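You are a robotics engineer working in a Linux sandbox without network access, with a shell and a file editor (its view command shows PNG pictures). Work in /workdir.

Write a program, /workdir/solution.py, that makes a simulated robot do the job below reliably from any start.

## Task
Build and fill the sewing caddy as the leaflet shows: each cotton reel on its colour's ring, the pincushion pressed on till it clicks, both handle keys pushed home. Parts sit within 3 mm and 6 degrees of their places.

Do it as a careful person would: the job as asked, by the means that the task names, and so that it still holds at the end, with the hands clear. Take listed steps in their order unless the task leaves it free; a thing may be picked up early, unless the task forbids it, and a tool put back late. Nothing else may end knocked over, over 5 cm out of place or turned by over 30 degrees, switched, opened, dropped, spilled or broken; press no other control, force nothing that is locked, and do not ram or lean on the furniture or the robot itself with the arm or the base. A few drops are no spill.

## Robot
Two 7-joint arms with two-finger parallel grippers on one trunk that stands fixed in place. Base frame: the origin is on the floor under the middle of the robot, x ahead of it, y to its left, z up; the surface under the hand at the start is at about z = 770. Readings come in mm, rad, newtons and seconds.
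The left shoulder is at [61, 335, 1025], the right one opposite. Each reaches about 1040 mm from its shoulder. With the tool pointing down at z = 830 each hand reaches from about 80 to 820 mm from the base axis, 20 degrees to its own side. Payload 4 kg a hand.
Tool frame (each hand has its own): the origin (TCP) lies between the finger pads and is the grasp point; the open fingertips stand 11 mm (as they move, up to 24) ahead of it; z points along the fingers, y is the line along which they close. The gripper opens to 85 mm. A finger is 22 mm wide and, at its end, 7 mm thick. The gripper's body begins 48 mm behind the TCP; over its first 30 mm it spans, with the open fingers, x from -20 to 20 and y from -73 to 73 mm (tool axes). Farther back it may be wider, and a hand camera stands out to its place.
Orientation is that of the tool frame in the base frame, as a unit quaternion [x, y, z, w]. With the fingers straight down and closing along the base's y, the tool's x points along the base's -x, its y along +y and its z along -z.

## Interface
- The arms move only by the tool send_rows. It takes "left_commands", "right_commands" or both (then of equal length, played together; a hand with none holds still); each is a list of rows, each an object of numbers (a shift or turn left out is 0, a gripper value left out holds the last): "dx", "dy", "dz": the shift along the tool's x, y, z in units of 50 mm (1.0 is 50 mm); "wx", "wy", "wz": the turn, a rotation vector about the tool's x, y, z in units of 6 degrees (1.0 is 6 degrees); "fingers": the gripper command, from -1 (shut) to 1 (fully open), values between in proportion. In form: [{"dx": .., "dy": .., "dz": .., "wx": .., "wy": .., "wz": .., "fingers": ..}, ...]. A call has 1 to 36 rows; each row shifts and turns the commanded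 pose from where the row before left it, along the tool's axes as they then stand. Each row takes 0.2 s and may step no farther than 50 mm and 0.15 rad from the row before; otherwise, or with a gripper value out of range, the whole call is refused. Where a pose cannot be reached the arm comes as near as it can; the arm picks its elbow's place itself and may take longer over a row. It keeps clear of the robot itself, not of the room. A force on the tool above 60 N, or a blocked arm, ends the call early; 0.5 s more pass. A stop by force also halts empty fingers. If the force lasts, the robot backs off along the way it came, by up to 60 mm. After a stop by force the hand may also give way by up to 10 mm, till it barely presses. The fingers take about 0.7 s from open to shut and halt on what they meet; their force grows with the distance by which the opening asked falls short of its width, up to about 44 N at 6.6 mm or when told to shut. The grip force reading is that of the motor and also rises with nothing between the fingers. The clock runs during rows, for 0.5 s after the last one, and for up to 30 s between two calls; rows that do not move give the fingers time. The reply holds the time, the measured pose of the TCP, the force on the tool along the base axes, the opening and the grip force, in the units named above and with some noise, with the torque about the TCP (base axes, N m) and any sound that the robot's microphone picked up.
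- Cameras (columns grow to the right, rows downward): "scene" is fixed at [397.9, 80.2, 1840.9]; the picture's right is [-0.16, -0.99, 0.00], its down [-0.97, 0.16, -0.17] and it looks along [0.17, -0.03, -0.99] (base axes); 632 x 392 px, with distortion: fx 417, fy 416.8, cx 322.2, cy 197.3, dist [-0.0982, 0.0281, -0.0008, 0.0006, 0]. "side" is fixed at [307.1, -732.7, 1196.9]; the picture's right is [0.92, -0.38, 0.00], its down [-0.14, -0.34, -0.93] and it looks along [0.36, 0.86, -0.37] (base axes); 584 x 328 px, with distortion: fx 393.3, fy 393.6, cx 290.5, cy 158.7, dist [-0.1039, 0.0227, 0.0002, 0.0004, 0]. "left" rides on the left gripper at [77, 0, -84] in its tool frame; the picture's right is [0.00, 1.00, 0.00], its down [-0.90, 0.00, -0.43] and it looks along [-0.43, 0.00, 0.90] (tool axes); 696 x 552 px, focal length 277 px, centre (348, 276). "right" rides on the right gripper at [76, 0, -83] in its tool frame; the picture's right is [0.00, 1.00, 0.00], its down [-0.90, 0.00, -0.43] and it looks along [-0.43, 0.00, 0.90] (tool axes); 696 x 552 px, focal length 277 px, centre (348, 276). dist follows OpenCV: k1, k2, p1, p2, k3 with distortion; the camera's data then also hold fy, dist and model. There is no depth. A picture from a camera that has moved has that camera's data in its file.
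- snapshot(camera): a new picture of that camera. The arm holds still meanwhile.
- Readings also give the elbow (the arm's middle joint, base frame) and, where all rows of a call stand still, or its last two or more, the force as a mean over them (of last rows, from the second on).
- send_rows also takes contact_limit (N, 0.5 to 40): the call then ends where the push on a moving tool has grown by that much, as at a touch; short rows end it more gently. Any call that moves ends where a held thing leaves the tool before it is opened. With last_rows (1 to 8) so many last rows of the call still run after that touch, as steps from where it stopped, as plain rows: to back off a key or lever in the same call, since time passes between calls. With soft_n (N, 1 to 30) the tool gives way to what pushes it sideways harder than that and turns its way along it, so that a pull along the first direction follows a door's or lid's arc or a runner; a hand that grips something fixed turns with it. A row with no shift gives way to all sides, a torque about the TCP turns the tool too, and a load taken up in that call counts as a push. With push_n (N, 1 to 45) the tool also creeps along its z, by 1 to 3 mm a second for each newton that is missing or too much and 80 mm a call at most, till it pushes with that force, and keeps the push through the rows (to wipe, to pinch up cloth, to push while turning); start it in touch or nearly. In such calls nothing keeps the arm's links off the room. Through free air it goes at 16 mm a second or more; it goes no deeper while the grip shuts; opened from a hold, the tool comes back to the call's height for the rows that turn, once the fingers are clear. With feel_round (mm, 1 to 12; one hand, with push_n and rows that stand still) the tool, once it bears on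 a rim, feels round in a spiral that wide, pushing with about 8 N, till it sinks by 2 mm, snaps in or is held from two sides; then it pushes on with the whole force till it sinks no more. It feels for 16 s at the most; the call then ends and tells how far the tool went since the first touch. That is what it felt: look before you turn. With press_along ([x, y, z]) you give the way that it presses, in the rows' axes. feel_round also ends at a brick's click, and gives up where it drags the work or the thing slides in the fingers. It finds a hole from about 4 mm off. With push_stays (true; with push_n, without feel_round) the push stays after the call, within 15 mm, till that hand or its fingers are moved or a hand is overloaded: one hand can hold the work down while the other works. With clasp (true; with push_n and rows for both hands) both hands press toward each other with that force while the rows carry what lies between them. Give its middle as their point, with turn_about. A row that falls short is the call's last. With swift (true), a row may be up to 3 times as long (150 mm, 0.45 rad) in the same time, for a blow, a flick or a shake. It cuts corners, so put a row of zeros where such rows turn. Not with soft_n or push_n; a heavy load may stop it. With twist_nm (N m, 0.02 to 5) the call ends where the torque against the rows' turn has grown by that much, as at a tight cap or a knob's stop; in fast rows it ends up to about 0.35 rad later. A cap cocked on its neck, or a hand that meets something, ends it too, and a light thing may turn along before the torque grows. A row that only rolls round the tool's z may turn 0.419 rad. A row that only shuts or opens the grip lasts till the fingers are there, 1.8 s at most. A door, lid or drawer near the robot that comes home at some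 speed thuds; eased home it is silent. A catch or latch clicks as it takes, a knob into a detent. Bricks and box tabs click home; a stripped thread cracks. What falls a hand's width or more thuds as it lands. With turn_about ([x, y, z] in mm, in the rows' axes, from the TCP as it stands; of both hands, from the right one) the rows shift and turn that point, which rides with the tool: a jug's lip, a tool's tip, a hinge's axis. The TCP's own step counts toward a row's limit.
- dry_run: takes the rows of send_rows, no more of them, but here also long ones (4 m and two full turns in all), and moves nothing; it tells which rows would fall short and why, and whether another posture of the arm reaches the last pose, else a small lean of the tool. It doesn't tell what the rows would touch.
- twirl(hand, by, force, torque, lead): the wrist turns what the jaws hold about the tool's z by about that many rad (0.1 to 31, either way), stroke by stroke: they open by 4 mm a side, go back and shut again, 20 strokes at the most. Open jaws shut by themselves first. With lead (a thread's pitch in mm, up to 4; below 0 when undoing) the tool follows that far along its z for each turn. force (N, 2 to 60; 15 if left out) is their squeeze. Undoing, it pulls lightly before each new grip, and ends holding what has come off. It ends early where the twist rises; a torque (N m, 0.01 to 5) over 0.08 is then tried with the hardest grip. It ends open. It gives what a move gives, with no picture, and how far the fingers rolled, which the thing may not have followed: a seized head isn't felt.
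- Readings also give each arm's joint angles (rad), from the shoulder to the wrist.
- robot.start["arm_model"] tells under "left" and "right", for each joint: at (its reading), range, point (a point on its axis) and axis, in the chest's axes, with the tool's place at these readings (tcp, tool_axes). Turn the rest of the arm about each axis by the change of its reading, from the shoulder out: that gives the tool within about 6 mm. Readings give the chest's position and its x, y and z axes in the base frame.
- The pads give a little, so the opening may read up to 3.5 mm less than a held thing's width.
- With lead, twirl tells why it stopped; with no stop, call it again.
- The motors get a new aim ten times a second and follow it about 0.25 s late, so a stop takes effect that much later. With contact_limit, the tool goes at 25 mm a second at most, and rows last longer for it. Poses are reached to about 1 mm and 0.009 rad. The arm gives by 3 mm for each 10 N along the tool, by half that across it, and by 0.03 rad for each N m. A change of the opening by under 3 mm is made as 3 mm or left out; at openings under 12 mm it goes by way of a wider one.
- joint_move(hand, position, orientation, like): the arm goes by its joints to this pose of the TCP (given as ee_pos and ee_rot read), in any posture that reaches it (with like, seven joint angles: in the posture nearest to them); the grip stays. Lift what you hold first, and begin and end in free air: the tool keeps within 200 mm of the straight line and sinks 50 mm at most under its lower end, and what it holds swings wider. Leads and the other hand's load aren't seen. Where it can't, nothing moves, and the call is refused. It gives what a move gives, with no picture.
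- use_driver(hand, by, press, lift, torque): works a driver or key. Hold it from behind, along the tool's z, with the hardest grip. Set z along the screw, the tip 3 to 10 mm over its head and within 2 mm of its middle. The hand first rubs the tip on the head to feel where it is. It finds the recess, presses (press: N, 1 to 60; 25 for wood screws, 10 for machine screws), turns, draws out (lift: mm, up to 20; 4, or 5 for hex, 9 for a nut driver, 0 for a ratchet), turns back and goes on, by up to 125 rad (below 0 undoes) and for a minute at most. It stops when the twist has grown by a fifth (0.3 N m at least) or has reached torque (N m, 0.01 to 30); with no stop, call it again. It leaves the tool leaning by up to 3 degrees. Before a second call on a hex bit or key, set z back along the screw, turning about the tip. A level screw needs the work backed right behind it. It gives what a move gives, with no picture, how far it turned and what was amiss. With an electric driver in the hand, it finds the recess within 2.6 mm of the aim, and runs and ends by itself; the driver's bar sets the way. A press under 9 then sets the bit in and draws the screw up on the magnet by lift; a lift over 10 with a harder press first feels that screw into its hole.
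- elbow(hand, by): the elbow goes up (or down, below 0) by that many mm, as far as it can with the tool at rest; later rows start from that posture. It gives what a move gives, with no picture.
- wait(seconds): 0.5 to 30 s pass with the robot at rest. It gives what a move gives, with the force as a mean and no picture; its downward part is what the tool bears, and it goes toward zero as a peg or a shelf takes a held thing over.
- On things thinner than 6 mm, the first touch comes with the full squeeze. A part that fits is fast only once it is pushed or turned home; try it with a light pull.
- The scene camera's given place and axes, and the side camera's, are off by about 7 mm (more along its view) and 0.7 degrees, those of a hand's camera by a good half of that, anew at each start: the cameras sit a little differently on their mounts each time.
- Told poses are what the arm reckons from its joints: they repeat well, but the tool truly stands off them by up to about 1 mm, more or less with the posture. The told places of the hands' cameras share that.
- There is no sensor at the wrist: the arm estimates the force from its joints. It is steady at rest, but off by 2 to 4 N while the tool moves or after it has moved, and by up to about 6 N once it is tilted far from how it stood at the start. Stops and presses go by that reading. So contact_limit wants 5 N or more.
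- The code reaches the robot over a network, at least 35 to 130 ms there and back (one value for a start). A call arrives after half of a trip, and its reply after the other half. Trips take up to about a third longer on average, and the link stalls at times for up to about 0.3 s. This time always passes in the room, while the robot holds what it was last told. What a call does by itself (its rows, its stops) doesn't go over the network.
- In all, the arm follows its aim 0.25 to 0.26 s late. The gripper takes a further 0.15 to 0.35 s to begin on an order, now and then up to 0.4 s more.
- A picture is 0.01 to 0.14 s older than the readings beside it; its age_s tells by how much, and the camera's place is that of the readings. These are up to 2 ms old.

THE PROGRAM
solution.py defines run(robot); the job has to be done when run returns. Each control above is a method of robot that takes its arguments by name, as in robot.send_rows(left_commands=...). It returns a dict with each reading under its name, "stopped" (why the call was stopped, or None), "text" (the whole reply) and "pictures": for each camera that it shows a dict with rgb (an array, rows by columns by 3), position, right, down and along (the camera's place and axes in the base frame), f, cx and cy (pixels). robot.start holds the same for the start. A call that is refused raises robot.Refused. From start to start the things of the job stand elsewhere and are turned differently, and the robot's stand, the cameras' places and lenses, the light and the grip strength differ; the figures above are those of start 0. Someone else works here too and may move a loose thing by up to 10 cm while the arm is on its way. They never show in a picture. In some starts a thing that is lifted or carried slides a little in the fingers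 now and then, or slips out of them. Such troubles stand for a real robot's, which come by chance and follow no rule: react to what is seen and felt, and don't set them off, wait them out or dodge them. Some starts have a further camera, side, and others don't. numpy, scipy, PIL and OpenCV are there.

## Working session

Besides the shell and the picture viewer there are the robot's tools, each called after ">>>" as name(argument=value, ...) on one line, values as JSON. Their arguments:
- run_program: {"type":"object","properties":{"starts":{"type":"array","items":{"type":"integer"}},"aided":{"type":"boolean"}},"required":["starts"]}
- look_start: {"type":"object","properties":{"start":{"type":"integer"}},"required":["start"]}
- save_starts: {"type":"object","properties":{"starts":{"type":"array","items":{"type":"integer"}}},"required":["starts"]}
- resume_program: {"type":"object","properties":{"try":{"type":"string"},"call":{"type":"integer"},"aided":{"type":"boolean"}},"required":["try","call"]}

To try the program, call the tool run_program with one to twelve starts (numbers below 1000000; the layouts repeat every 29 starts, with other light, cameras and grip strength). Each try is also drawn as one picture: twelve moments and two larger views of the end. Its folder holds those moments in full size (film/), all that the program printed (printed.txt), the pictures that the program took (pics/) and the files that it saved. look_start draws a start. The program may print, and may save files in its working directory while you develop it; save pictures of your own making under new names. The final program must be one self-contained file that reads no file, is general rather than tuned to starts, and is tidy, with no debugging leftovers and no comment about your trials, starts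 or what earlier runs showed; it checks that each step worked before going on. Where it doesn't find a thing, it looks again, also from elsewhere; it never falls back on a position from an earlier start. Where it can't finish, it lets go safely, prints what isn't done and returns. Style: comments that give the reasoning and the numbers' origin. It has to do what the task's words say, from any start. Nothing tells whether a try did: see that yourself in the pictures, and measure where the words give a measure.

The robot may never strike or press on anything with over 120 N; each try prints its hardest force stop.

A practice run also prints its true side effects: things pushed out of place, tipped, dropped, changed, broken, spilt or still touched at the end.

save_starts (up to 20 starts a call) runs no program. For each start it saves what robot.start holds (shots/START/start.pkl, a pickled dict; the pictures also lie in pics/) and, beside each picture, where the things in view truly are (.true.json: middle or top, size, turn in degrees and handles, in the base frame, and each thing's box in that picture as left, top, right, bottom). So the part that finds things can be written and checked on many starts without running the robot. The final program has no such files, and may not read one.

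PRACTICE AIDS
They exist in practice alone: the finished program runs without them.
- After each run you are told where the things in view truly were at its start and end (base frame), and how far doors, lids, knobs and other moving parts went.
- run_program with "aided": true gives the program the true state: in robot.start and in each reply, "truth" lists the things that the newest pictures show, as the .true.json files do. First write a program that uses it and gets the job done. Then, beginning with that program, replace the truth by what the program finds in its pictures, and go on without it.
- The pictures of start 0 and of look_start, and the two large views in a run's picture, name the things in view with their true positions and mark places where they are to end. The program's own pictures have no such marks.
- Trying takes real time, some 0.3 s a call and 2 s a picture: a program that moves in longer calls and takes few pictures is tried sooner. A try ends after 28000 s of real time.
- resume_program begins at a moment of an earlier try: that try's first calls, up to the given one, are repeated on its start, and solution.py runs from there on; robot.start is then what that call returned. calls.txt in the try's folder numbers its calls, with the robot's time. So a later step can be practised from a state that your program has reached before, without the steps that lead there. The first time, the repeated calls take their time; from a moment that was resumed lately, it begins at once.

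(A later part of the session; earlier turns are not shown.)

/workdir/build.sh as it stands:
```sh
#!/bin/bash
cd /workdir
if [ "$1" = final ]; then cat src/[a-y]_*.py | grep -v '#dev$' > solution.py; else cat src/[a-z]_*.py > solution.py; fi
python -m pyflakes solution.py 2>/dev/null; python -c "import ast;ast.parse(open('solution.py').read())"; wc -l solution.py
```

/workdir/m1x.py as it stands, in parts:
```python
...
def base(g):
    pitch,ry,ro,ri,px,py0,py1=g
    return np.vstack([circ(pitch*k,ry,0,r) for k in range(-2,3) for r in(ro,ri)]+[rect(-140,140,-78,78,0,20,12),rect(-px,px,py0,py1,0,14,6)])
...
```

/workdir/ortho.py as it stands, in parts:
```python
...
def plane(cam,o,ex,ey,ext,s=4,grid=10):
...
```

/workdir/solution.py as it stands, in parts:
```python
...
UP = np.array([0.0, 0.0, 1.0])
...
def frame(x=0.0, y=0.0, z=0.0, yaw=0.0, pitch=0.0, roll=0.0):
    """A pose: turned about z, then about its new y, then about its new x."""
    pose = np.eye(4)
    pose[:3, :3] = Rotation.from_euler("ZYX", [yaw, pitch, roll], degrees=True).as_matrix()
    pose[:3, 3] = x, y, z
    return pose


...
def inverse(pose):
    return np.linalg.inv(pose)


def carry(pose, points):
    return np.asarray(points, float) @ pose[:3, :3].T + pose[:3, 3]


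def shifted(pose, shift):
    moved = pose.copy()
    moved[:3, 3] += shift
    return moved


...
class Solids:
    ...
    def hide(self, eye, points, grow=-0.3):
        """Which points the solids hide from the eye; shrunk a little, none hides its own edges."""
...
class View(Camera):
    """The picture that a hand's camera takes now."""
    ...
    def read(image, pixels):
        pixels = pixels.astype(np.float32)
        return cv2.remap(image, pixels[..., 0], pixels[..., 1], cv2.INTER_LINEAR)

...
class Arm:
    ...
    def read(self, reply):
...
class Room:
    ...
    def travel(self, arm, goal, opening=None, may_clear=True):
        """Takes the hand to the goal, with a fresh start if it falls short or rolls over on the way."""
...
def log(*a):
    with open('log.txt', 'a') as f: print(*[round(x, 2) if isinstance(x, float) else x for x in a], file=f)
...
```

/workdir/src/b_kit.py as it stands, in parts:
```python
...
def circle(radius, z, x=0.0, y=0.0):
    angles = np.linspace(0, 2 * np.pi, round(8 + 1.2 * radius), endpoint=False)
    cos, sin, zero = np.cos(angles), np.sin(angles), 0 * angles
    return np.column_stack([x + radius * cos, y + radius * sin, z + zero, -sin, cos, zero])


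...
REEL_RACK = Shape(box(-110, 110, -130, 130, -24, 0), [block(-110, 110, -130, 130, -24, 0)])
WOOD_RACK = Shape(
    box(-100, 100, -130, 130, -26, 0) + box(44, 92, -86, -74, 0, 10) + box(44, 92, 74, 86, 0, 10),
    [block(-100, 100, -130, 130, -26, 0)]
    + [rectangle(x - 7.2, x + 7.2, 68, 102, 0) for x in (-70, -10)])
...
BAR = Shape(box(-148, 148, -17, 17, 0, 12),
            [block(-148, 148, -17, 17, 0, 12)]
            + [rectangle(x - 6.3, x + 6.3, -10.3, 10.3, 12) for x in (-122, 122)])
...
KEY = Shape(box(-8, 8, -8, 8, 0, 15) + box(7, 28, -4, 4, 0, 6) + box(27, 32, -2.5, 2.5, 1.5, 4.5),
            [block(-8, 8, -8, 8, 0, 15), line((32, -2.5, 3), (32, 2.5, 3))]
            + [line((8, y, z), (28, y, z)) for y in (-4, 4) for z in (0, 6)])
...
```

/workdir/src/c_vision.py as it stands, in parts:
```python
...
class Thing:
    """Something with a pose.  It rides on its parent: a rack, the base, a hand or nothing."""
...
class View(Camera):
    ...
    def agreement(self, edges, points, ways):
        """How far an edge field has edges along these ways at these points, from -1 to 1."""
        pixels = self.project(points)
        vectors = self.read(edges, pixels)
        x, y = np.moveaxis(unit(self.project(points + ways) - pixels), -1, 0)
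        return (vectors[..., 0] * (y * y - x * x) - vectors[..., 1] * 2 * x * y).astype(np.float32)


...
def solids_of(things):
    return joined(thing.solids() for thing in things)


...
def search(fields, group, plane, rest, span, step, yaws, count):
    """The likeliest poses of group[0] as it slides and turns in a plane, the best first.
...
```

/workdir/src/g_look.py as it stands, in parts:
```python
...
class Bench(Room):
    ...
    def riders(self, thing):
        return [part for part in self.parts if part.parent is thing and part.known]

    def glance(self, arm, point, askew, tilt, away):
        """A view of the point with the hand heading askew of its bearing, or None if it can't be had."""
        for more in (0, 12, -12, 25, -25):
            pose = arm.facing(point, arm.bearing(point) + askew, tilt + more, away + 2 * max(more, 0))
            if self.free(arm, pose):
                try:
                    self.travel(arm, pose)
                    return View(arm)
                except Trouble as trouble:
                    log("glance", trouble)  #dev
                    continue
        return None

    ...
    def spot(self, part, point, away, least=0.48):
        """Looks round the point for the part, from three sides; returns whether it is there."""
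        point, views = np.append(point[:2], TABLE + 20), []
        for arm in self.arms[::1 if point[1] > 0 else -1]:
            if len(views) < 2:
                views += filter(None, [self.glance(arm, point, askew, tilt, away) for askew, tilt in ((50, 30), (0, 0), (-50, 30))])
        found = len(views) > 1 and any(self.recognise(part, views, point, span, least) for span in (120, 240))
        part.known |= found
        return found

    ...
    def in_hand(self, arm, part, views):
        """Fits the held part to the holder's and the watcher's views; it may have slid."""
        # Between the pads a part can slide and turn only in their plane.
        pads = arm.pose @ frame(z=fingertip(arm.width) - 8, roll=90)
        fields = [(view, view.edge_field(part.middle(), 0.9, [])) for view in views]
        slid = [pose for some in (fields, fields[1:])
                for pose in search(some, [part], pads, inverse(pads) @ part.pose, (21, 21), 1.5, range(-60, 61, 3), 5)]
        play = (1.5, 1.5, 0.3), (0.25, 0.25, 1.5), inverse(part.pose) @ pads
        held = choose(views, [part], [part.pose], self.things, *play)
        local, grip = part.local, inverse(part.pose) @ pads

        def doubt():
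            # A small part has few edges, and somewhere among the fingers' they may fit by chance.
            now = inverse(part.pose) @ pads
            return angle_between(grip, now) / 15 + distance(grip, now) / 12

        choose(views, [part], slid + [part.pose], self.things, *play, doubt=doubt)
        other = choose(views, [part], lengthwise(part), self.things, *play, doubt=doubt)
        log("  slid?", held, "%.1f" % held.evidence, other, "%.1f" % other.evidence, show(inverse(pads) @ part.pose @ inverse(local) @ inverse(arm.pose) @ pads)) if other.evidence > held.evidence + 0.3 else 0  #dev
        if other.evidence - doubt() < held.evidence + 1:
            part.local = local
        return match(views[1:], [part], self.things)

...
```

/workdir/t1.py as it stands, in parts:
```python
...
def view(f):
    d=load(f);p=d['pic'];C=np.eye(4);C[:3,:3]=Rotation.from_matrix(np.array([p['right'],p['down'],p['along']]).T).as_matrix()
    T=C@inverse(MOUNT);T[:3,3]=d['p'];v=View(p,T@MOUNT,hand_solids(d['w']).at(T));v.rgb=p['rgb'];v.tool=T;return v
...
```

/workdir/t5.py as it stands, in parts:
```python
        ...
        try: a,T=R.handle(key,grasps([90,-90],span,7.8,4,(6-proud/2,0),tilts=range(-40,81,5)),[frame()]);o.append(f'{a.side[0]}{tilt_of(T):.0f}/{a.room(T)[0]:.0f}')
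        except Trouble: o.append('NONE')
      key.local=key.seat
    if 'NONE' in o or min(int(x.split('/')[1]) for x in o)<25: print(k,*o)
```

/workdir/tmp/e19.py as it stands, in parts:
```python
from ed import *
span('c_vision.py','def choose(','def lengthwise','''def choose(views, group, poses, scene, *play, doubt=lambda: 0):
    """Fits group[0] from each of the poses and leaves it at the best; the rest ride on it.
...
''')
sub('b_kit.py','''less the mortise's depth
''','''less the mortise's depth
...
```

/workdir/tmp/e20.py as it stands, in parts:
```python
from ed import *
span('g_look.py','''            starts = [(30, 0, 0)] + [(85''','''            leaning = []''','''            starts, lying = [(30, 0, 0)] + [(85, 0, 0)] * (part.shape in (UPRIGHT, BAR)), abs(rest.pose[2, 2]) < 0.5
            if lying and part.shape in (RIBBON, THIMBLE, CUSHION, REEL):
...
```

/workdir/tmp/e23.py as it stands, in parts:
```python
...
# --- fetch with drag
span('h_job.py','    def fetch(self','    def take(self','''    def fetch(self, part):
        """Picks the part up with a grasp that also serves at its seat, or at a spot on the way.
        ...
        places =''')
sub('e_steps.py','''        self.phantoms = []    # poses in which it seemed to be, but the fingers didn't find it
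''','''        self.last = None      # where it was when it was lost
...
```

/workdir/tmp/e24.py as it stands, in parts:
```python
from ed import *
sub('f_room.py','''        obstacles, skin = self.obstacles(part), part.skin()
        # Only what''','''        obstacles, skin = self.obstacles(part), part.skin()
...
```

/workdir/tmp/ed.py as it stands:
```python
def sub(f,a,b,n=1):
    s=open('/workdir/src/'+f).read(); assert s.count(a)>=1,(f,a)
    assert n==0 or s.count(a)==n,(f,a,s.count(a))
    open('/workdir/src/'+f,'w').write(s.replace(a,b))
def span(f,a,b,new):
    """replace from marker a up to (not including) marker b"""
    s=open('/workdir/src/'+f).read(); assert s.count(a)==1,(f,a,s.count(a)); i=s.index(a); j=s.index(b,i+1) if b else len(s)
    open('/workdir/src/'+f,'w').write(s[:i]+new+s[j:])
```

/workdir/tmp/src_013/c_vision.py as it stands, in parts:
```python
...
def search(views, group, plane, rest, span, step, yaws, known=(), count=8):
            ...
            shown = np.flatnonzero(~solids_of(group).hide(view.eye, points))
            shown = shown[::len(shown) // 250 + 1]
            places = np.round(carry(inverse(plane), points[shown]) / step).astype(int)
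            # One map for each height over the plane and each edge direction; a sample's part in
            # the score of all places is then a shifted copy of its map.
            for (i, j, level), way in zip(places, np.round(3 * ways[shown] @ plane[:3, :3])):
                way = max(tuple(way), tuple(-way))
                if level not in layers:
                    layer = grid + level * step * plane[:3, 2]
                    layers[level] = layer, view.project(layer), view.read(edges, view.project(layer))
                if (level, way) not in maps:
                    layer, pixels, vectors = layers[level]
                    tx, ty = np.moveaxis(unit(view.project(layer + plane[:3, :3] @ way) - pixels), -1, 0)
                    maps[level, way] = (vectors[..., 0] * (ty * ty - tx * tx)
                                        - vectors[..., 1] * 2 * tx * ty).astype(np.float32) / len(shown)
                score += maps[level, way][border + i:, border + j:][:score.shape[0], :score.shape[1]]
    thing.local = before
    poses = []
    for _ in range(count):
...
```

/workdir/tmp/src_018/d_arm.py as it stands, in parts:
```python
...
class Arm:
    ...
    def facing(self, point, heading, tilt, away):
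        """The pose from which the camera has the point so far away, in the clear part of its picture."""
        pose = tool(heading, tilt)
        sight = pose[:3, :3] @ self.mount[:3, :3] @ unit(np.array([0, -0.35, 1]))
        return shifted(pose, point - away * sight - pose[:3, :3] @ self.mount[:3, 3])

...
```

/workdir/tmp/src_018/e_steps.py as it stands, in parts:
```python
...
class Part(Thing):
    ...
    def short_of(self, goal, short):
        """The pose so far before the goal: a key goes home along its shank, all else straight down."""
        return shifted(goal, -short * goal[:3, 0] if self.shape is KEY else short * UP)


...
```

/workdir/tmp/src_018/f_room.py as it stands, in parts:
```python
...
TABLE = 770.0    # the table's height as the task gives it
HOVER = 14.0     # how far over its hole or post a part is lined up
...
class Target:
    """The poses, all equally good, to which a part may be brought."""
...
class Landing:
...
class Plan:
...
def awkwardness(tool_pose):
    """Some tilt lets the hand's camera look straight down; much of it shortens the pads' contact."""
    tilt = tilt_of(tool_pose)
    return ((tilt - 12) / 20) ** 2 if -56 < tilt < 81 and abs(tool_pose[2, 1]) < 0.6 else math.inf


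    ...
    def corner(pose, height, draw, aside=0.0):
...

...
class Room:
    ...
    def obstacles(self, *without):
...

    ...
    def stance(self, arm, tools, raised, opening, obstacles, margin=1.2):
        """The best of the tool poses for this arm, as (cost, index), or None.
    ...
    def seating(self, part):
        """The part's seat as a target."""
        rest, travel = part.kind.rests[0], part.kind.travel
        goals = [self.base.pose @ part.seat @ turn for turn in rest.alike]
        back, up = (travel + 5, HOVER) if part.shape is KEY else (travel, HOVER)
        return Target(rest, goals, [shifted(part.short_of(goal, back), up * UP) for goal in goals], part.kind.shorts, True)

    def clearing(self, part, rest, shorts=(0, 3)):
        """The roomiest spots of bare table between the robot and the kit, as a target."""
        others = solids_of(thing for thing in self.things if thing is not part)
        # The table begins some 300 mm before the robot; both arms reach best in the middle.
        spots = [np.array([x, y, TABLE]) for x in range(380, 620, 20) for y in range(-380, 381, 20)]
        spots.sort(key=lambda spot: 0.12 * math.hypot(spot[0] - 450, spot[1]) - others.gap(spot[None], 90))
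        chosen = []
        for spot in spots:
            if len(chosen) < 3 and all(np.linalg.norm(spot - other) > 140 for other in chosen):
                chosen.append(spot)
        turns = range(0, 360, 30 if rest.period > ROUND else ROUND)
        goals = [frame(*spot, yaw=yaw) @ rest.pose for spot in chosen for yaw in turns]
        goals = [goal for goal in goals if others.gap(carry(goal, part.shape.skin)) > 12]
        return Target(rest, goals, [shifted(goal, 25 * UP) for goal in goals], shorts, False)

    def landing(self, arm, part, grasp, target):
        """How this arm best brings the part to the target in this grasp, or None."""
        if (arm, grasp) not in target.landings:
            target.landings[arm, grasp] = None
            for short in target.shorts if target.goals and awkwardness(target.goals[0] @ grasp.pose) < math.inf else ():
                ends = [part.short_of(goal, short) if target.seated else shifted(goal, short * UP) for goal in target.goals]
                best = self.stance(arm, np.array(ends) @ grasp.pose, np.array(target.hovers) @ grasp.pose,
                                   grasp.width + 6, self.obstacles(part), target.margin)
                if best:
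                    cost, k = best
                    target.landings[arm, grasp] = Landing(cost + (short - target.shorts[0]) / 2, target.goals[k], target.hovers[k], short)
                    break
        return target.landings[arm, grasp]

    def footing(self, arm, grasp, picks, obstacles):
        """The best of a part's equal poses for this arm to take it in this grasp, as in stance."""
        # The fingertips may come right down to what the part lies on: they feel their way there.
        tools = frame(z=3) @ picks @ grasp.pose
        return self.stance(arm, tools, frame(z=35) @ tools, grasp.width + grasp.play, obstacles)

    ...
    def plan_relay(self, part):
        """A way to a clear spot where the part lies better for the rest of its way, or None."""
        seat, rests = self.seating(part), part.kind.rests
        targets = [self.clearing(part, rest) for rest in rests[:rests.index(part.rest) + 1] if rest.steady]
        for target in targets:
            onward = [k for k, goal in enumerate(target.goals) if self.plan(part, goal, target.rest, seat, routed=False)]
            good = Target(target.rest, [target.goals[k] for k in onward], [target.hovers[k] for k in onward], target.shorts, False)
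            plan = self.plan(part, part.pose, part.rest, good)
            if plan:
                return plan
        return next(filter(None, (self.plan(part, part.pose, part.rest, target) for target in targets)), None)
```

View /workdir/tmp/o2.png

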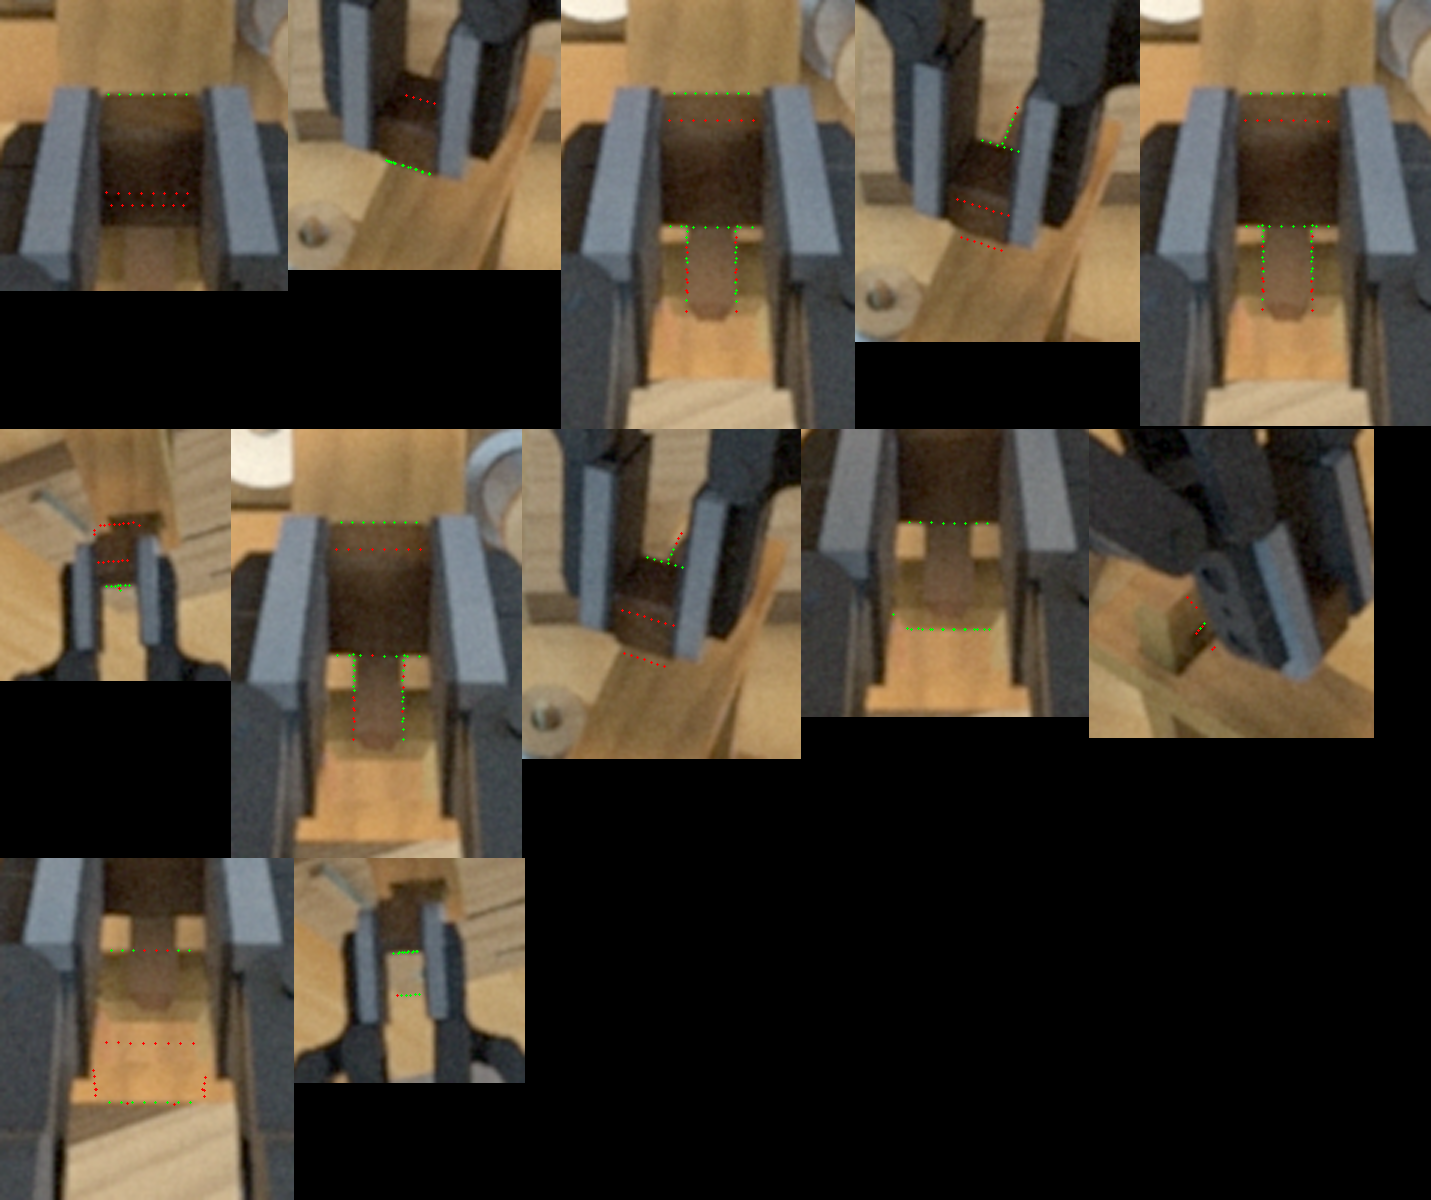

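```bash
cd /workdir; cat src/a_geometry.py | head -137; sed -n 170,200p src/a_geometry.py; cat src/d_arm.py
```

```text
"""Builds and fills the sewing caddy in the order of its leaflet.

Every part is known by its shape.  Its pose comes from fitting the shape's edges to the hand
cameras' pictures.  One hand carries a part, the other watches it from the side, so that the part
is lined up with its seat as it lies in the fingers at that moment.  Units: mm, degrees, newtons.
"""
import contextlib
import itertools
import math
from dataclasses import dataclass, field, replace

import cv2
import numpy as np
from scipy.optimize import linear_sum_assignment
from scipy.spatial.transform import Rotation

UP = np.array([0.0, 0.0, 1.0])


class Trouble(Exception):
    """A step did not work; the message says what was seen or felt."""


class Stuck(Trouble):
    """Trying again at once is no use."""


class Blocked(Trouble):
    """A hand can't get to where it is to go."""


# ---------------------------------------------------------------- poses (4 x 4 matrices)

def frame(x=0.0, y=0.0, z=0.0, yaw=0.0, pitch=0.0, roll=0.0):
    """A pose: turned about z, then about its new y, then about its new x."""
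    pose = np.eye(4)
    pose[:3, :3] = Rotation.from_euler("ZYX", [yaw, pitch, roll], degrees=True).as_matrix()
    pose[:3, 3] = x, y, z
    return pose


def twist(step):
    """The pose that shifts by step[:3] and turns by the rotation vector step[3:] (rad)."""
    pose = np.eye(4)
    pose[:3, :3] = Rotation.from_rotvec(step[3:]).as_matrix()
    pose[:3, 3] = step[:3]
    return pose


def inverse(pose):
    return np.linalg.inv(pose)


def carry(pose, points):
    return np.asarray(points, float) @ pose[:3, :3].T + pose[:3, 3]


def shifted(pose, shift):
    moved = pose.copy()
    moved[:3, 3] += shift
    return moved


def unit(vectors):
    return vectors / (np.linalg.norm(vectors, axis=-1, keepdims=True) + 1e-12)


def turn_between(a, b):
    """The rotation vector (rad, in a's axes) that takes pose a to pose b."""
    return Rotation.from_matrix(a[:3, :3].T @ b[:3, :3]).as_rotvec()


def angle_between(a, b):
    cosine = (np.sum(a[:3, :3] * b[:3, :3]) - 1) / 2
    return math.degrees(math.acos(min(1.0, max(-1.0, cosine))))


def distance(a, b):
    return float(np.linalg.norm(a[:3, 3] - b[:3, 3]))


def wrap(degrees):
    return (degrees + 180) % 360 - 180


def tool(heading, tilt, place=(0, 0, 0)):
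    """A hand with its closing axis level and its camera on the side that heading names.

    With tilt 0 the fingers point straight down; a positive tilt swings them toward the heading.
    """
    return frame(*place, yaw=heading, pitch=-tilt, roll=180)


def heading_of(pose):
    return math.degrees(math.atan2(pose[0, 1], -pose[1, 1]))


def tilt_of(pose):
    return math.degrees(math.atan2(pose[2, 0], -pose[2, 2]))


# ---------------------------------------------------------------- solids

class Solids:
    """Boxes and cylinders, for clearances and lines of sight."""

    def __init__(self, poses=(), halves=(), rounds=()):
        self.poses = np.array(poses, float).reshape(-1, 4, 4)
        self.halves = np.array(halves, float).reshape(-1, 3)
        self.rounds = np.array(rounds, bool)

    def __add__(self, other):
        return Solids(np.concatenate([self.poses, other.poses]),
                      np.concatenate([self.halves, other.halves]),
                      np.concatenate([self.rounds, other.rounds]))

    def at(self, pose):
        return Solids(pose @ self.poses, self.halves, self.rounds)

    def gap(self, points, most=40.0):
        """The least distance of the points from the solids (below 0 inside), up to most."""
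        centres, axes = self.poses[:, :3, 3], self.poses[:, :3, :3]
        extents = np.einsum("nij,nj->ni", np.abs(axes), self.halves) + most
        near = np.all((centres + extents > points.min(0)) & (centres - extents < points.max(0)), 1)
        least = most
        for i in np.flatnonzero(near):
            out = np.abs((points - centres[i]) @ axes[i])
            if self.rounds[i]:
                out[:, 0], out[:, 1] = np.hypot(out[:, 0], out[:, 1]), 0
            out -= self.halves[i]
            worst = np.maximum(np.maximum(out[:, 0], out[:, 1]), out[:, 2])
            if worst.min() < 0:
                least = min(least, worst.min())
            elif worst.min() < least:
                least = min(least, np.linalg.norm(np.maximum(out[worst < least], 0), axis=1).min())
        return float(least)

        return np.vstack(points)


def box(x0, x1, y0, y1, z0, z1):
    centre = frame((x0 + x1) / 2, (y0 + y1) / 2, (z0 + z1) / 2)
    return Solids([centre], [np.abs([x1 - x0, y1 - y0, z1 - z0]) / 2], [False])


def cylinder(radius, z0, z1, x=0.0, y=0.0):
    return Solids([frame(x, y, (z0 + z1) / 2)], [(radius, radius, (z1 - z0) / 2)], [True])


def strut(a, b, half_x, half_y, is_round=False):
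    """A solid from point a to point b; its x axis stays as near to the frame's x as it can."""
    a, b = np.array(a, float), np.array(b, float)
    along = unit(b - a)
    across = unit(np.cross(along, [1, 0, 1e-6]))
    pose = np.eye(4)
    pose[:3] = np.column_stack([np.cross(across, along), across, along, (a + b) / 2])
    return Solids([pose], [(half_x, half_y, np.linalg.norm(b - a) / 2)], [is_round])


def joined(solids):
    return sum(solids, Solids())


# ---------------------------------------------------------------- the arms

OUT_OF_REACH = "it is out of reach"


def between(a, b, length, angle, other_way=False):
    """Poses from a (left out) to b, at most length and angle apart.

    The change of heading is made about the vertical, so that an upright load stays upright.
    """
    yaw = wrap(heading_of(b) - heading_of(a))
    if other_way:
        yaw -= math.copysign(360, yaw)
    rest = turn_between(a, frame(yaw=-yaw) @ b)
    count = math.ceil(max(distance(a, b) / length, (abs(yaw) + np.degrees(np.linalg.norm(rest))) / angle, 1))
    shares = np.arange(1, count + 1)[:, None] / count
    poses = np.tile(np.eye(4), (count, 1, 1))
    poses[:, :3, :3] = (Rotation.from_rotvec(shares * math.radians(yaw) * UP).as_matrix() @ a[:3, :3]
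                        @ Rotation.from_rotvec(shares * rest).as_matrix())
    poses[:, :3, 3] = a[:3, 3] + shares * (b[:3, 3] - a[:3, 3])
    return list(poses)


class Arm:
    """One arm.  Each move starts from the measured pose, so it also takes out the last one's error."""

    def __init__(self, robot, side):
        self.robot, self.side = robot, side
        self.other = self.load = None
        self.hold = 0.0    # the opening at which the fingers took the load
        self.clicked = False
        self.balked = []    # poses that it has failed to reach
        self.outward = 1 if side == "left" else -1
        self.read(robot.start)
        model = robot.start["arm_model"][side]
        joints = np.array(model["point"] + [model["tcp"]]) @ np.array(robot.start["chest axes"])
        joints += robot.start["chest position"]
        self.shoulder = np.append(joints[0, :2], joints[1, 2])
        self.upper, self.fore, self.wrist = np.linalg.norm(np.diff(joints[[1, 3, 5, 7]], axis=0), axis=1)
        camera, picture = np.eye(4), robot.start["pictures"][side]
        camera[:3, :3] = Rotation.from_matrix(np.column_stack(
            [picture[axis] for axis in ("right", "down", "along")])).as_matrix()
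        camera[:3, 3] = picture["position"]
        self.mount = inverse(self.pose) @ camera
        # The given centre counts from the picture's corner, array indices from a pixel's middle.
        self.lens = (picture["f"], np.array([picture["cx"], picture["cy"]]) - 0.5,
                     np.array(picture["rgb"].shape[1::-1]))

    def read(self, reply):
        self.pose = np.eye(4)
        self.pose[:3, :3] = Rotation.from_quat(reply[self.side + "_ee_rot"]).as_matrix()
        self.pose[:3, 3] = reply[self.side + "_ee_pos"]
        self.force = np.array(reply[self.side + "_wrist_force"])
        self.elbow = np.array(reply[self.side + "_elbow"])
        self.joints = np.array(reply[self.side + "_joint angles"])
        self.width = min(max(reply[self.side + "_gripper_width"], 0.0), 85.4)
        self.clock = reply["time_s"]

    def send(self, rows, **options):
        """Plays the rows; returns why they were cut short, or None."""
        for first in range(0, len(rows), 36):
            self.noted = rows[first:first + 36], options  #dev
            reply = self.robot.send_rows(**{self.side + "_commands": rows[first:first + 36]}, **options)
            self.heed(reply)
            if "left the tool" in (reply["stopped"] or "") and self.load:
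                self.send([{}] * 3)
            if reply["stopped"] or "out of reach" in reply["text"]:
                return reply["stopped"] or OUT_OF_REACH
        return None

    def heed(self, reply):
        """Takes in a reply: both arms' readings, a click, a lost load."""
        self.read(reply)
        self.other.read(reply)
        self.clicked |= "heard: snap" in reply["text"]
        log_send(self, reply)  #dev
        for arm in (self, self.other):
            # Told to shut, the fingers close as soon as nothing is between them.
            if arm.load and arm.width < arm.hold - 3.5:
                part, arm.load = arm.load, None
                part.lose()
                arm.grip(arm.hold + 7)
                raise Trouble(f"the {part.name} slipped out of the {arm.side} hand")

    def raise_elbow(self):
        """Left to itself the elbow wanders, till a joint is at its end; all plans take it to be up."""
        top = self.posture(self.pose)[2][0]
        if math.dist(top, self.elbow) > 70:
            self.noted = [], {"elbow": round(math.dist(top, self.elbow))}  #dev
            self.heed(self.robot.elbow(hand=self.side, by=max(top[2] - self.elbow[2], 0) + 5))

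    def twisted(self):
        """Whether shoulder or wrist is rolled over: the same reach, but with a joint near its end."""
        first, second, third, _, fifth, sixth, _ = self.joints
        return max(abs(first), abs(third)) > 1.9 or second < -0.3 or abs(fifth) > 2.4 or sixth < 0

    def untwist(self, goal):
        """Goes by the joints to a pose high over the table, and there into the plainest posture."""
        bearing = self.bearing(goal[:3, 3])
        first, last = -self.outward * np.radians([bearing, wrap(heading_of(goal) - bearing)])
        self.noted = [], {"untwist": 1}  #dev
        with contextlib.suppress(self.robot.Refused):
            self.heed(self.robot.joint_move(
                hand=self.side, position=goal[:3, 3].tolist(),
                orientation=Rotation.from_matrix(goal[:3, :3]).as_quat().tolist(),
                like=[first, 0.4, 0, 1.4, 0, 1.3, last]))

    def follow(self, poses, opening=None, **options):
        rows = []
        self.goal = poses[-1]  #dev
        for a, b in zip([self.pose] + poses, poses):
            # A row counts in units of 50 mm and of 6 degrees.
            step = np.concatenate([(inverse(a) @ b)[:3, 3] / 50, np.degrees(turn_between(a, b)) / 6])
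            rows.append(dict(zip(("dx", "dy", "dz", "wx", "wy", "wz"), step.tolist())))
        if opening is not None:
            rows[0]["fingers"] = min(opening / 42.5 - 1, 1.0)
        return self.send(rows, **options)

    def move(self, goal, step=10.0, **options):
        return self.follow(between(self.pose, goal, step, 3.0), **options)

    def settle(self, goal, within=0.5):
        """Joint friction leaves up to a millimetre of a move undone: ask again for the rest."""
        for _ in range(3):
            stopped = self.move(goal, contact_limit=8)
            if stopped or (np.linalg.norm((self.pose - goal)[:2, 3]) < within
                           and angle_between(self.pose, goal) < 0.5):
                break
        return stopped

    def grip(self, opening):
        row = {"fingers": min(opening / 42.5 - 1, 1.0)}
        if self.send([row]):
            self.send([row] * 5)

    def press(self, way, force, rows=4, **options):
        along = (self.pose[:3, :3].T @ way).tolist()
        return self.send([{}] * rows, push_n=force, press_along=along, **options)

    def solids(self):
        wrist = carry(self.pose, [0, 0, -self.wrist])
        return (hand_solids(self.width).at(self.pose) + strut(wrist, self.elbow, 45, 45, True)
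                + strut(self.elbow, self.shoulder, 50, 50, True))

    def facing(self, point, heading, tilt, away):
        """The pose from which the camera has the point so far away, in the clear part of its picture."""
        pose = tool(heading, tilt)
        sight = pose[:3, :3] @ self.mount[:3, :3] @ unit(np.array([0, -0.35, 1]))
        return shifted(pose, point - away * sight - pose[:3, :3] @ self.mount[:3, 3])

    def bearing(self, point):
        return math.degrees(math.atan2(point[1] - self.shoulder[1], point[0] - self.shoulder[0]))

    def posture(self, poses):
        """For each tool pose: the room left to the joints (below 0: out of reach), wrist and elbow.

        The elbow is taken to be up.  Room is in mm of reach, with 100 mm to a joint's radian.
        """
        poses = np.reshape(poses, (-1, 4, 4))
        fingers = poses[:, :3, 2]
        wrist = poses[:, :3, 3] - self.wrist * fingers
        span = np.linalg.norm(wrist - self.shoulder, axis=1, keepdims=True)
        out = (wrist - self.shoulder) / span
        hinge = unit(np.cross(UP, out))
        along = (self.upper ** 2 - self.fore ** 2 + span ** 2) / (2 * span)
        lift = np.sqrt(np.maximum(self.upper ** 2 - along ** 2, 0))
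        elbow = self.shoulder + along * out + lift * np.cross(out, hinge)
        forearm = unit(wrist - elbow)
        bend = unit(np.cross(forearm, fingers))
        roll, flex, spin = (np.arccos(np.clip(np.sum(a * b, 1), -1, 1))
                            for a, b in ((hinge, bend), (forearm, fingers), (-bend, poses[:, :3, 1])))
        ahead = np.sum((elbow - self.shoulder) * np.cross(hinge, UP), 1)
        # The wrist keeps before the trunk, and farther still before the other shoulder.
        x, y, _ = (wrist - self.shoulder).T
        before = x - 130 - 0.3 * np.maximum(-self.outward * y - 400, 0)
        # It bends to 2.04 rad and rolls and spins to 3.05.  A straight wrist or a plumb upper arm
        # lines two joints up, and these may then flip over.
        room = np.min([self.upper + self.fore - 12 - span[:, 0], span[:, 0] - 280, ahead - 15, before,
                       100 * (1.95 - flex), 200 * (flex - 0.33), 100 * (2.2 - roll), 100 * (2.5 - spin)], 0)
        return room, wrist, elbow

    def room(self, poses):
        """As in posture, but none within 15 mm and 15 degrees of a pose that the arm has balked at."""
        poses = np.reshape(poses, (-1, 4, 4))
        room = self.posture(poses)[0]
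        for pose in self.balked:
            near = np.linalg.norm((poses - pose)[:, :3, 3], axis=1) < 15
            near &= np.sum(poses[:, :3, :3] * pose[:3, :3], (1, 2)) > 1 + 2 * math.cos(math.radians(15))
            room[near] = np.minimum(room[near], -1)
        return room
```

```bash
cd /workdir; ./build.sh final; python3 -m pyflakes solution.py; awk 'length>120{print FILENAME": "FNR": "length}' solution.py | wc -l;  awk 'length>110' solution.py | wc -l; grep -n "as trouble" -A2 solution.py | head -60
```

```text
2120 solution.py
10
44
1381:                except Trouble as trouble:
1382-                    continue
1383-        return None
--
1693:            except Trouble as trouble:
1694-                if not part.known:
1695-                    raise
--
2060:            except (Trouble, self.robot.Refused) as trouble:
2061-                print("Trouble:", trouble)
2062-                troubles, troubled = troubles + 1, True
--
2100:            except Trouble as trouble:
2101-                print("Trouble:", trouble)
2102-
--
2108:            except Trouble as trouble:
2109-                print("Trouble:", trouble)
2110-
--
2116:    except Exception as trouble:    # whatever it is, the hands still have to let go and draw back
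2117-        print("Stopped:", trouble)
2118-    job.finish()
python3.13: No module named pyflakes
```

```bash
cd /workdir/tmp; cat > e21.py <<'EOF'
from ed import *
span('g_look.py','''                try:
                    self.travel(arm, pose)
                    return View(arm)''','''        return None

    def hunt''','''                with contextlib.suppress(Trouble):
                    self.travel(arm, pose)
                    return View(arm)
''')
sub('g_look.py','''            except Trouble as trouble:
                log("watcher", trouble)  #dev
''','''            except Trouble:
                log("watcher", traceback.format_exc().split("\\n")[-2])  #dev
''')
EOF
python3 e21.py; cd ..; ./build.sh final; awk 'length>116{print FNR": "$0}' solution.py; cat > tmp/lint.py <<'EOF'
import ast,re,collections
s=open('/workdir/solution.py').read();t=ast.parse(s)
loads=collections.Counter(n.id for n in ast.walk(t) if isinstance(n,ast.Name) and isinstance(n.ctx,ast.Load))
attrs=collections.Counter(n.attr for n in ast.walk(t) if isinstance(n,ast.Attribute) and isinstance(n.ctx,ast.Load))
import builtins
defined=set(dir(builtins))
for n in ast.walk(t):
    if isinstance(n,(ast.FunctionDef,ast.ClassDef)):
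        defined.add(n.name)
        if not loads[n.name] and not attrs[n.name] and not n.name.startswith('__'): print('unused def',n.name)
    if isinstance(n,ast.Attribute) and isinstance(n.ctx,ast.Store) and not attrs[n.attr]: print('unused attr',n.attr)
    if isinstance(n,ast.Name) and isinstance(n.ctx,ast.Store): defined.add(n.id)
    if isinstance(n,ast.arg): defined.add(n.arg)
    if isinstance(n,ast.alias): defined.add(n.asname or n.name); print('unused import',n.name) if not loads[n.asname or n.name] else 0
    if isinstance(n,ast.ExceptHandler) and n.name: defined.add(n.name)
    if isinstance(n,ast.FunctionDef):
        L={x.id for x in ast.walk(n) if isinstance(x,ast.Name) and isinstance(x.ctx,ast.Load)}
        S={x.id for x in ast.walk(n) if isinstance(x,ast.Name) and isinstance(x.ctx,ast.Store)}|{a.arg for a in n.args.args}
        if S-L-{'_','self'}: print(n.name,'unused',S-L-{'_','self'})
for n in t.body:
    if isinstance(n,ast.Assign):
        for x in ast.walk(n.targets[0]):
            if isinstance(x,ast.Name) and not loads[x.id]: print('unused const',x.id)
print('undefined',set(loads)-defined)
EOF
python3 tmp/lint.py
```

```text
2118 solution.py
297:                 [circle(21.4, 0.8), circle(21.4, 24.5), circle(4.4, 0)], [(21.4, 0.8, 21.4, 24.5)], [(21, 14.2, 30)])
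482:         covered = self.robot.hide(self.eye, self.eye + depth * rays, grow=2.0) | screens.hide(self.eye, self.eye + down * rays)
631:                     maps[level, way] = view.agreement(edges, grid + level * step * plane[:3, 2], plane[:3, :3] @ way)
926:             offered.append(replace(grasp, pose=shifted(grasp.pose, (np.clip(touch, -inner, inner) - touch) * [1, 1, 0])))
1086:         yield [start, *[corner(pose, *chance.uniform((-20, -10, -120), (160, 200, 120))) for pose in (start, goal)], goal]
1097:         self.racks = Thing("reel rack", REEL_RACK, frame(z=TABLE + 24)), Thing("wood rack", WOOD_RACK, frame(z=TABLE + 26))
1247:         return Target(rest, goals, [shifted(part.short_of(goal, back), up * UP) for goal in goals], part.kind.shorts, True)
1268:             for short in target.shorts if target.goals and awkwardness(target.goals[0] @ grasp.pose) < math.inf else ():
1269:                 ends = [part.short_of(goal, short) if target.seated else shifted(goal, short * UP) for goal in target.goals]
1274:                     target.landings[arm, grasp] = Landing(cost + (short - target.shorts[0]) / 2, target.goals[k], target.hovers[k], short)
1291:         near = [other for other in self.parts if other.known and other is not part and other.parent is not self.base]
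1342:             onward = [k for k, goal in enumerate(target.goals) if self.plan(part, goal, target.rest, seat, routed=False)]
1343:             good = Target(target.rest, [target.goals[k] for k in onward], [target.hovers[k] for k in onward], target.shorts, False)
1551:         stands = solids_of([self.base, *self.racks] + [part for part in self.riders(self.base) if part.shape is BAR])
1644:                 views += filter(None, [self.glance(arm, point, askew, tilt, away) for askew, tilt in ((50, 30), (0, 0), (-50, 30))])
1669:         poses = np.array([watcher.pose] + [watcher.facing(foot, heading, tilt, away) for heading in range(0, 360, 15)
1701:                 for pose in search(some, [part], pads, inverse(pads) @ part.pose, (21, 21), 1.5, range(-60, 61, 3), 5)]
2070:         views = list(filter(None, [self.glance(arm, carry(self.base.pose, 40 * UP), 0, 20, 330) for arm in self.arms]))
unused def run
unused attr force
undefined set()
```

```bash
cd /workdir/tmp; cat > e22.py <<'EOF'
from ed import *
sub('b_kit.py','''circle(4.4, 0)], [(21.4, 0.8, 21.4, 24.5)], [(21, 14.2, 30)])''','''circle(4.4, 0)],
                [(21.4, 0.8, 21.4, 24.5)], [(21, 14.2, 30)])''')
sub('c_vision.py','''        covered = self.robot.hide(self.eye, self.eye + depth * rays, grow=2.0) | screens.hide(self.eye, self.eye + down * rays)
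''','''        covered = self.robot.hide(self.eye, self.eye + depth * rays, grow=2.0)
        covered |= screens.hide(self.eye, self.eye + down * rays)
''')
sub('c_vision.py','''                    maps[level, way] = view.agreement(edges, grid + level * step * plane[:3, 2], plane[:3, :3] @ way)
''','''                    layer = grid + level * step * plane[:3, 2]
                    maps[level, way] = view.agreement(edges, layer, plane[:3, :3] @ way)
''')
sub('e_steps.py','''            offered.append(replace(grasp, pose=shifted(grasp.pose, (np.clip(touch, -inner, inner) - touch) * [1, 1, 0])))
''','''            inward = (np.clip(touch, -inner, inner) - touch) * [1, 1, 0]
            offered.append(replace(grasp, pose=shifted(grasp.pose, inward)))
''')
sub('f_room.py','''        yield [start, *[corner(pose, *chance.uniform((-20, -10, -120), (160, 200, 120))) for pose in (start, goal)], goal]
''','''        first, second = chance.uniform((-20, -10, -120), (160, 200, 120), (2, 3))
        yield [start, corner(start, *first), corner(goal, *second), goal]
''')
sub('f_room.py','''        self.racks = Thing("reel rack", REEL_RACK, frame(z=TABLE + 24)), Thing("wood rack", WOOD_RACK, frame(z=TABLE + 26))
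''','''        self.racks = (Thing("reel rack", REEL_RACK, frame(z=TABLE + 24)),
                      Thing("wood rack", WOOD_RACK, frame(z=TABLE + 26)))
''')
span('f_room.py','''        back, up = (travel + 5''','''    def clearing''','''        back = travel + 5 if part.shape is KEY else travel
        hovers = [shifted(part.short_of(goal, back), HOVER * UP) for goal in goals]
        return Target(rest, goals, hovers, part.kind.shorts, True)

''')
span('f_room.py','''        if (arm, grasp) not in target.landings:''','''    def footing''','''        if (arm, grasp) in target.landings:
            return target.landings[arm, grasp]
        landing, goals, hovers = None, target.goals, target.hovers
        for short in target.shorts if goals and awkwardness(goals[0] @ grasp.pose) < math.inf else ():
            ends = [part.short_of(goal, short) if target.seated else shifted(goal, short * UP) for goal in goals]
            best = self.stance(arm, np.array(ends) @ grasp.pose, np.array(hovers) @ grasp.pose,
                               grasp.width + 6, self.obstacles(part), target.margin)
            if best:
                cost, k = best
                landing = Landing(cost + (short - target.shorts[0]) / 2, goals[k], hovers[k], short)
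                break
        target.landings[arm, grasp] = landing
        return landing

''')
sub('f_room.py','''        near = [other for other in self.parts if other.known and other is not part and other.parent is not self.base]
''','''        near = [other for other in self.parts if other.known and other is not part and other.parent != self.base]
''')
span('f_room.py','''            onward = [k for k, goal''','''            if plan:
                return plan''','''            good = [self.plan(part, goal, target.rest, seat, routed=False) for goal in target.goals]
            goals, hovers = (list(itertools.compress(poses, good)) for poses in (target.goals, target.hovers))
            plan = self.plan(part, part.pose, part.rest, Target(target.rest, goals, hovers, target.shorts, False))
''')
sub('g_look.py','''        stands = solids_of([self.base, *self.racks] + [part for part in self.riders(self.base) if part.shape is BAR])
''','''        handle = [part for part in self.riders(self.base) if part.shape is BAR]
        stands = solids_of([self.base, *self.racks, *handle])
''')
sub('g_look.py','''                views += filter(None, [self.glance(arm, point, askew, tilt, away) for askew, tilt in ((50, 30), (0, 0), (-50, 30))])
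''','''                views += filter(None, [self.glance(arm, point, *side, away) for side in ((50, 30), (0, 0), (-50, 30))])
''')
sub('g_look.py','''        point, views = np.append(point[:2], TABLE + 20), []
''','''        point, views, sides = np.append(point[:2], TABLE + 20), [], ((50, 30), (0, 0), (-50, 30))
''')
sub('g_look.py','''for side in ((50, 30), (0, 0), (-50, 30))])''','''for side in sides])''')
sub('g_look.py','''        poses = np.array([watcher.pose] + [watcher.facing(foot, heading, tilt, away) for heading in range(0, 360, 15)
                                           for tilt in (45, 60, -40, -55) for away in (215, 260, 320)])
''','''        vantages = itertools.product(range(0, 360, 15), (45, 60, -40, -55), (215, 260, 320))
        poses = np.array([watcher.pose] + [watcher.facing(foot, *vantage) for vantage in vantages])
''')
sub('g_look.py','''        slid = [pose for some in (fields, fields[1:])
                for pose in search(some, [part], pads, inverse(pads) @ part.pose, (21, 21), 1.5, range(-60, 61, 3), 5)]
''','''        slid = [pose for some in (fields, fields[1:]) for pose in search(
            some, [part], pads, inverse(pads) @ part.pose, (21, 21), 1.5, range(-60, 61, 3), 5)]
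''')
sub('h_job.py','''        views = list(filter(None, [self.glance(arm, carry(self.base.pose, 40 * UP), 0, 20, 330) for arm in self.arms]))
''','''        views = [self.glance(arm, carry(self.base.pose, 40 * UP), 0, 20, 330) for arm in self.arms]
        views = [view for view in views if view]
''')
sub('d_arm.py','''        self.force = np.array(reply[self.side + "_wrist_force"])
''','''        self.force = np.array(reply[self.side + "_wrist_force"])  #dev
''')
EOF
python3 e22.py; cd ..; ./build.sh final; awk 'length>116{print FNR": "$0}' solution.py; python3 tmp/lint.py; ./build.sh; cp -r src tmp/src_019
```

```text
2128 solution.py
unused def run
undefined set()
2256 solution.py
```

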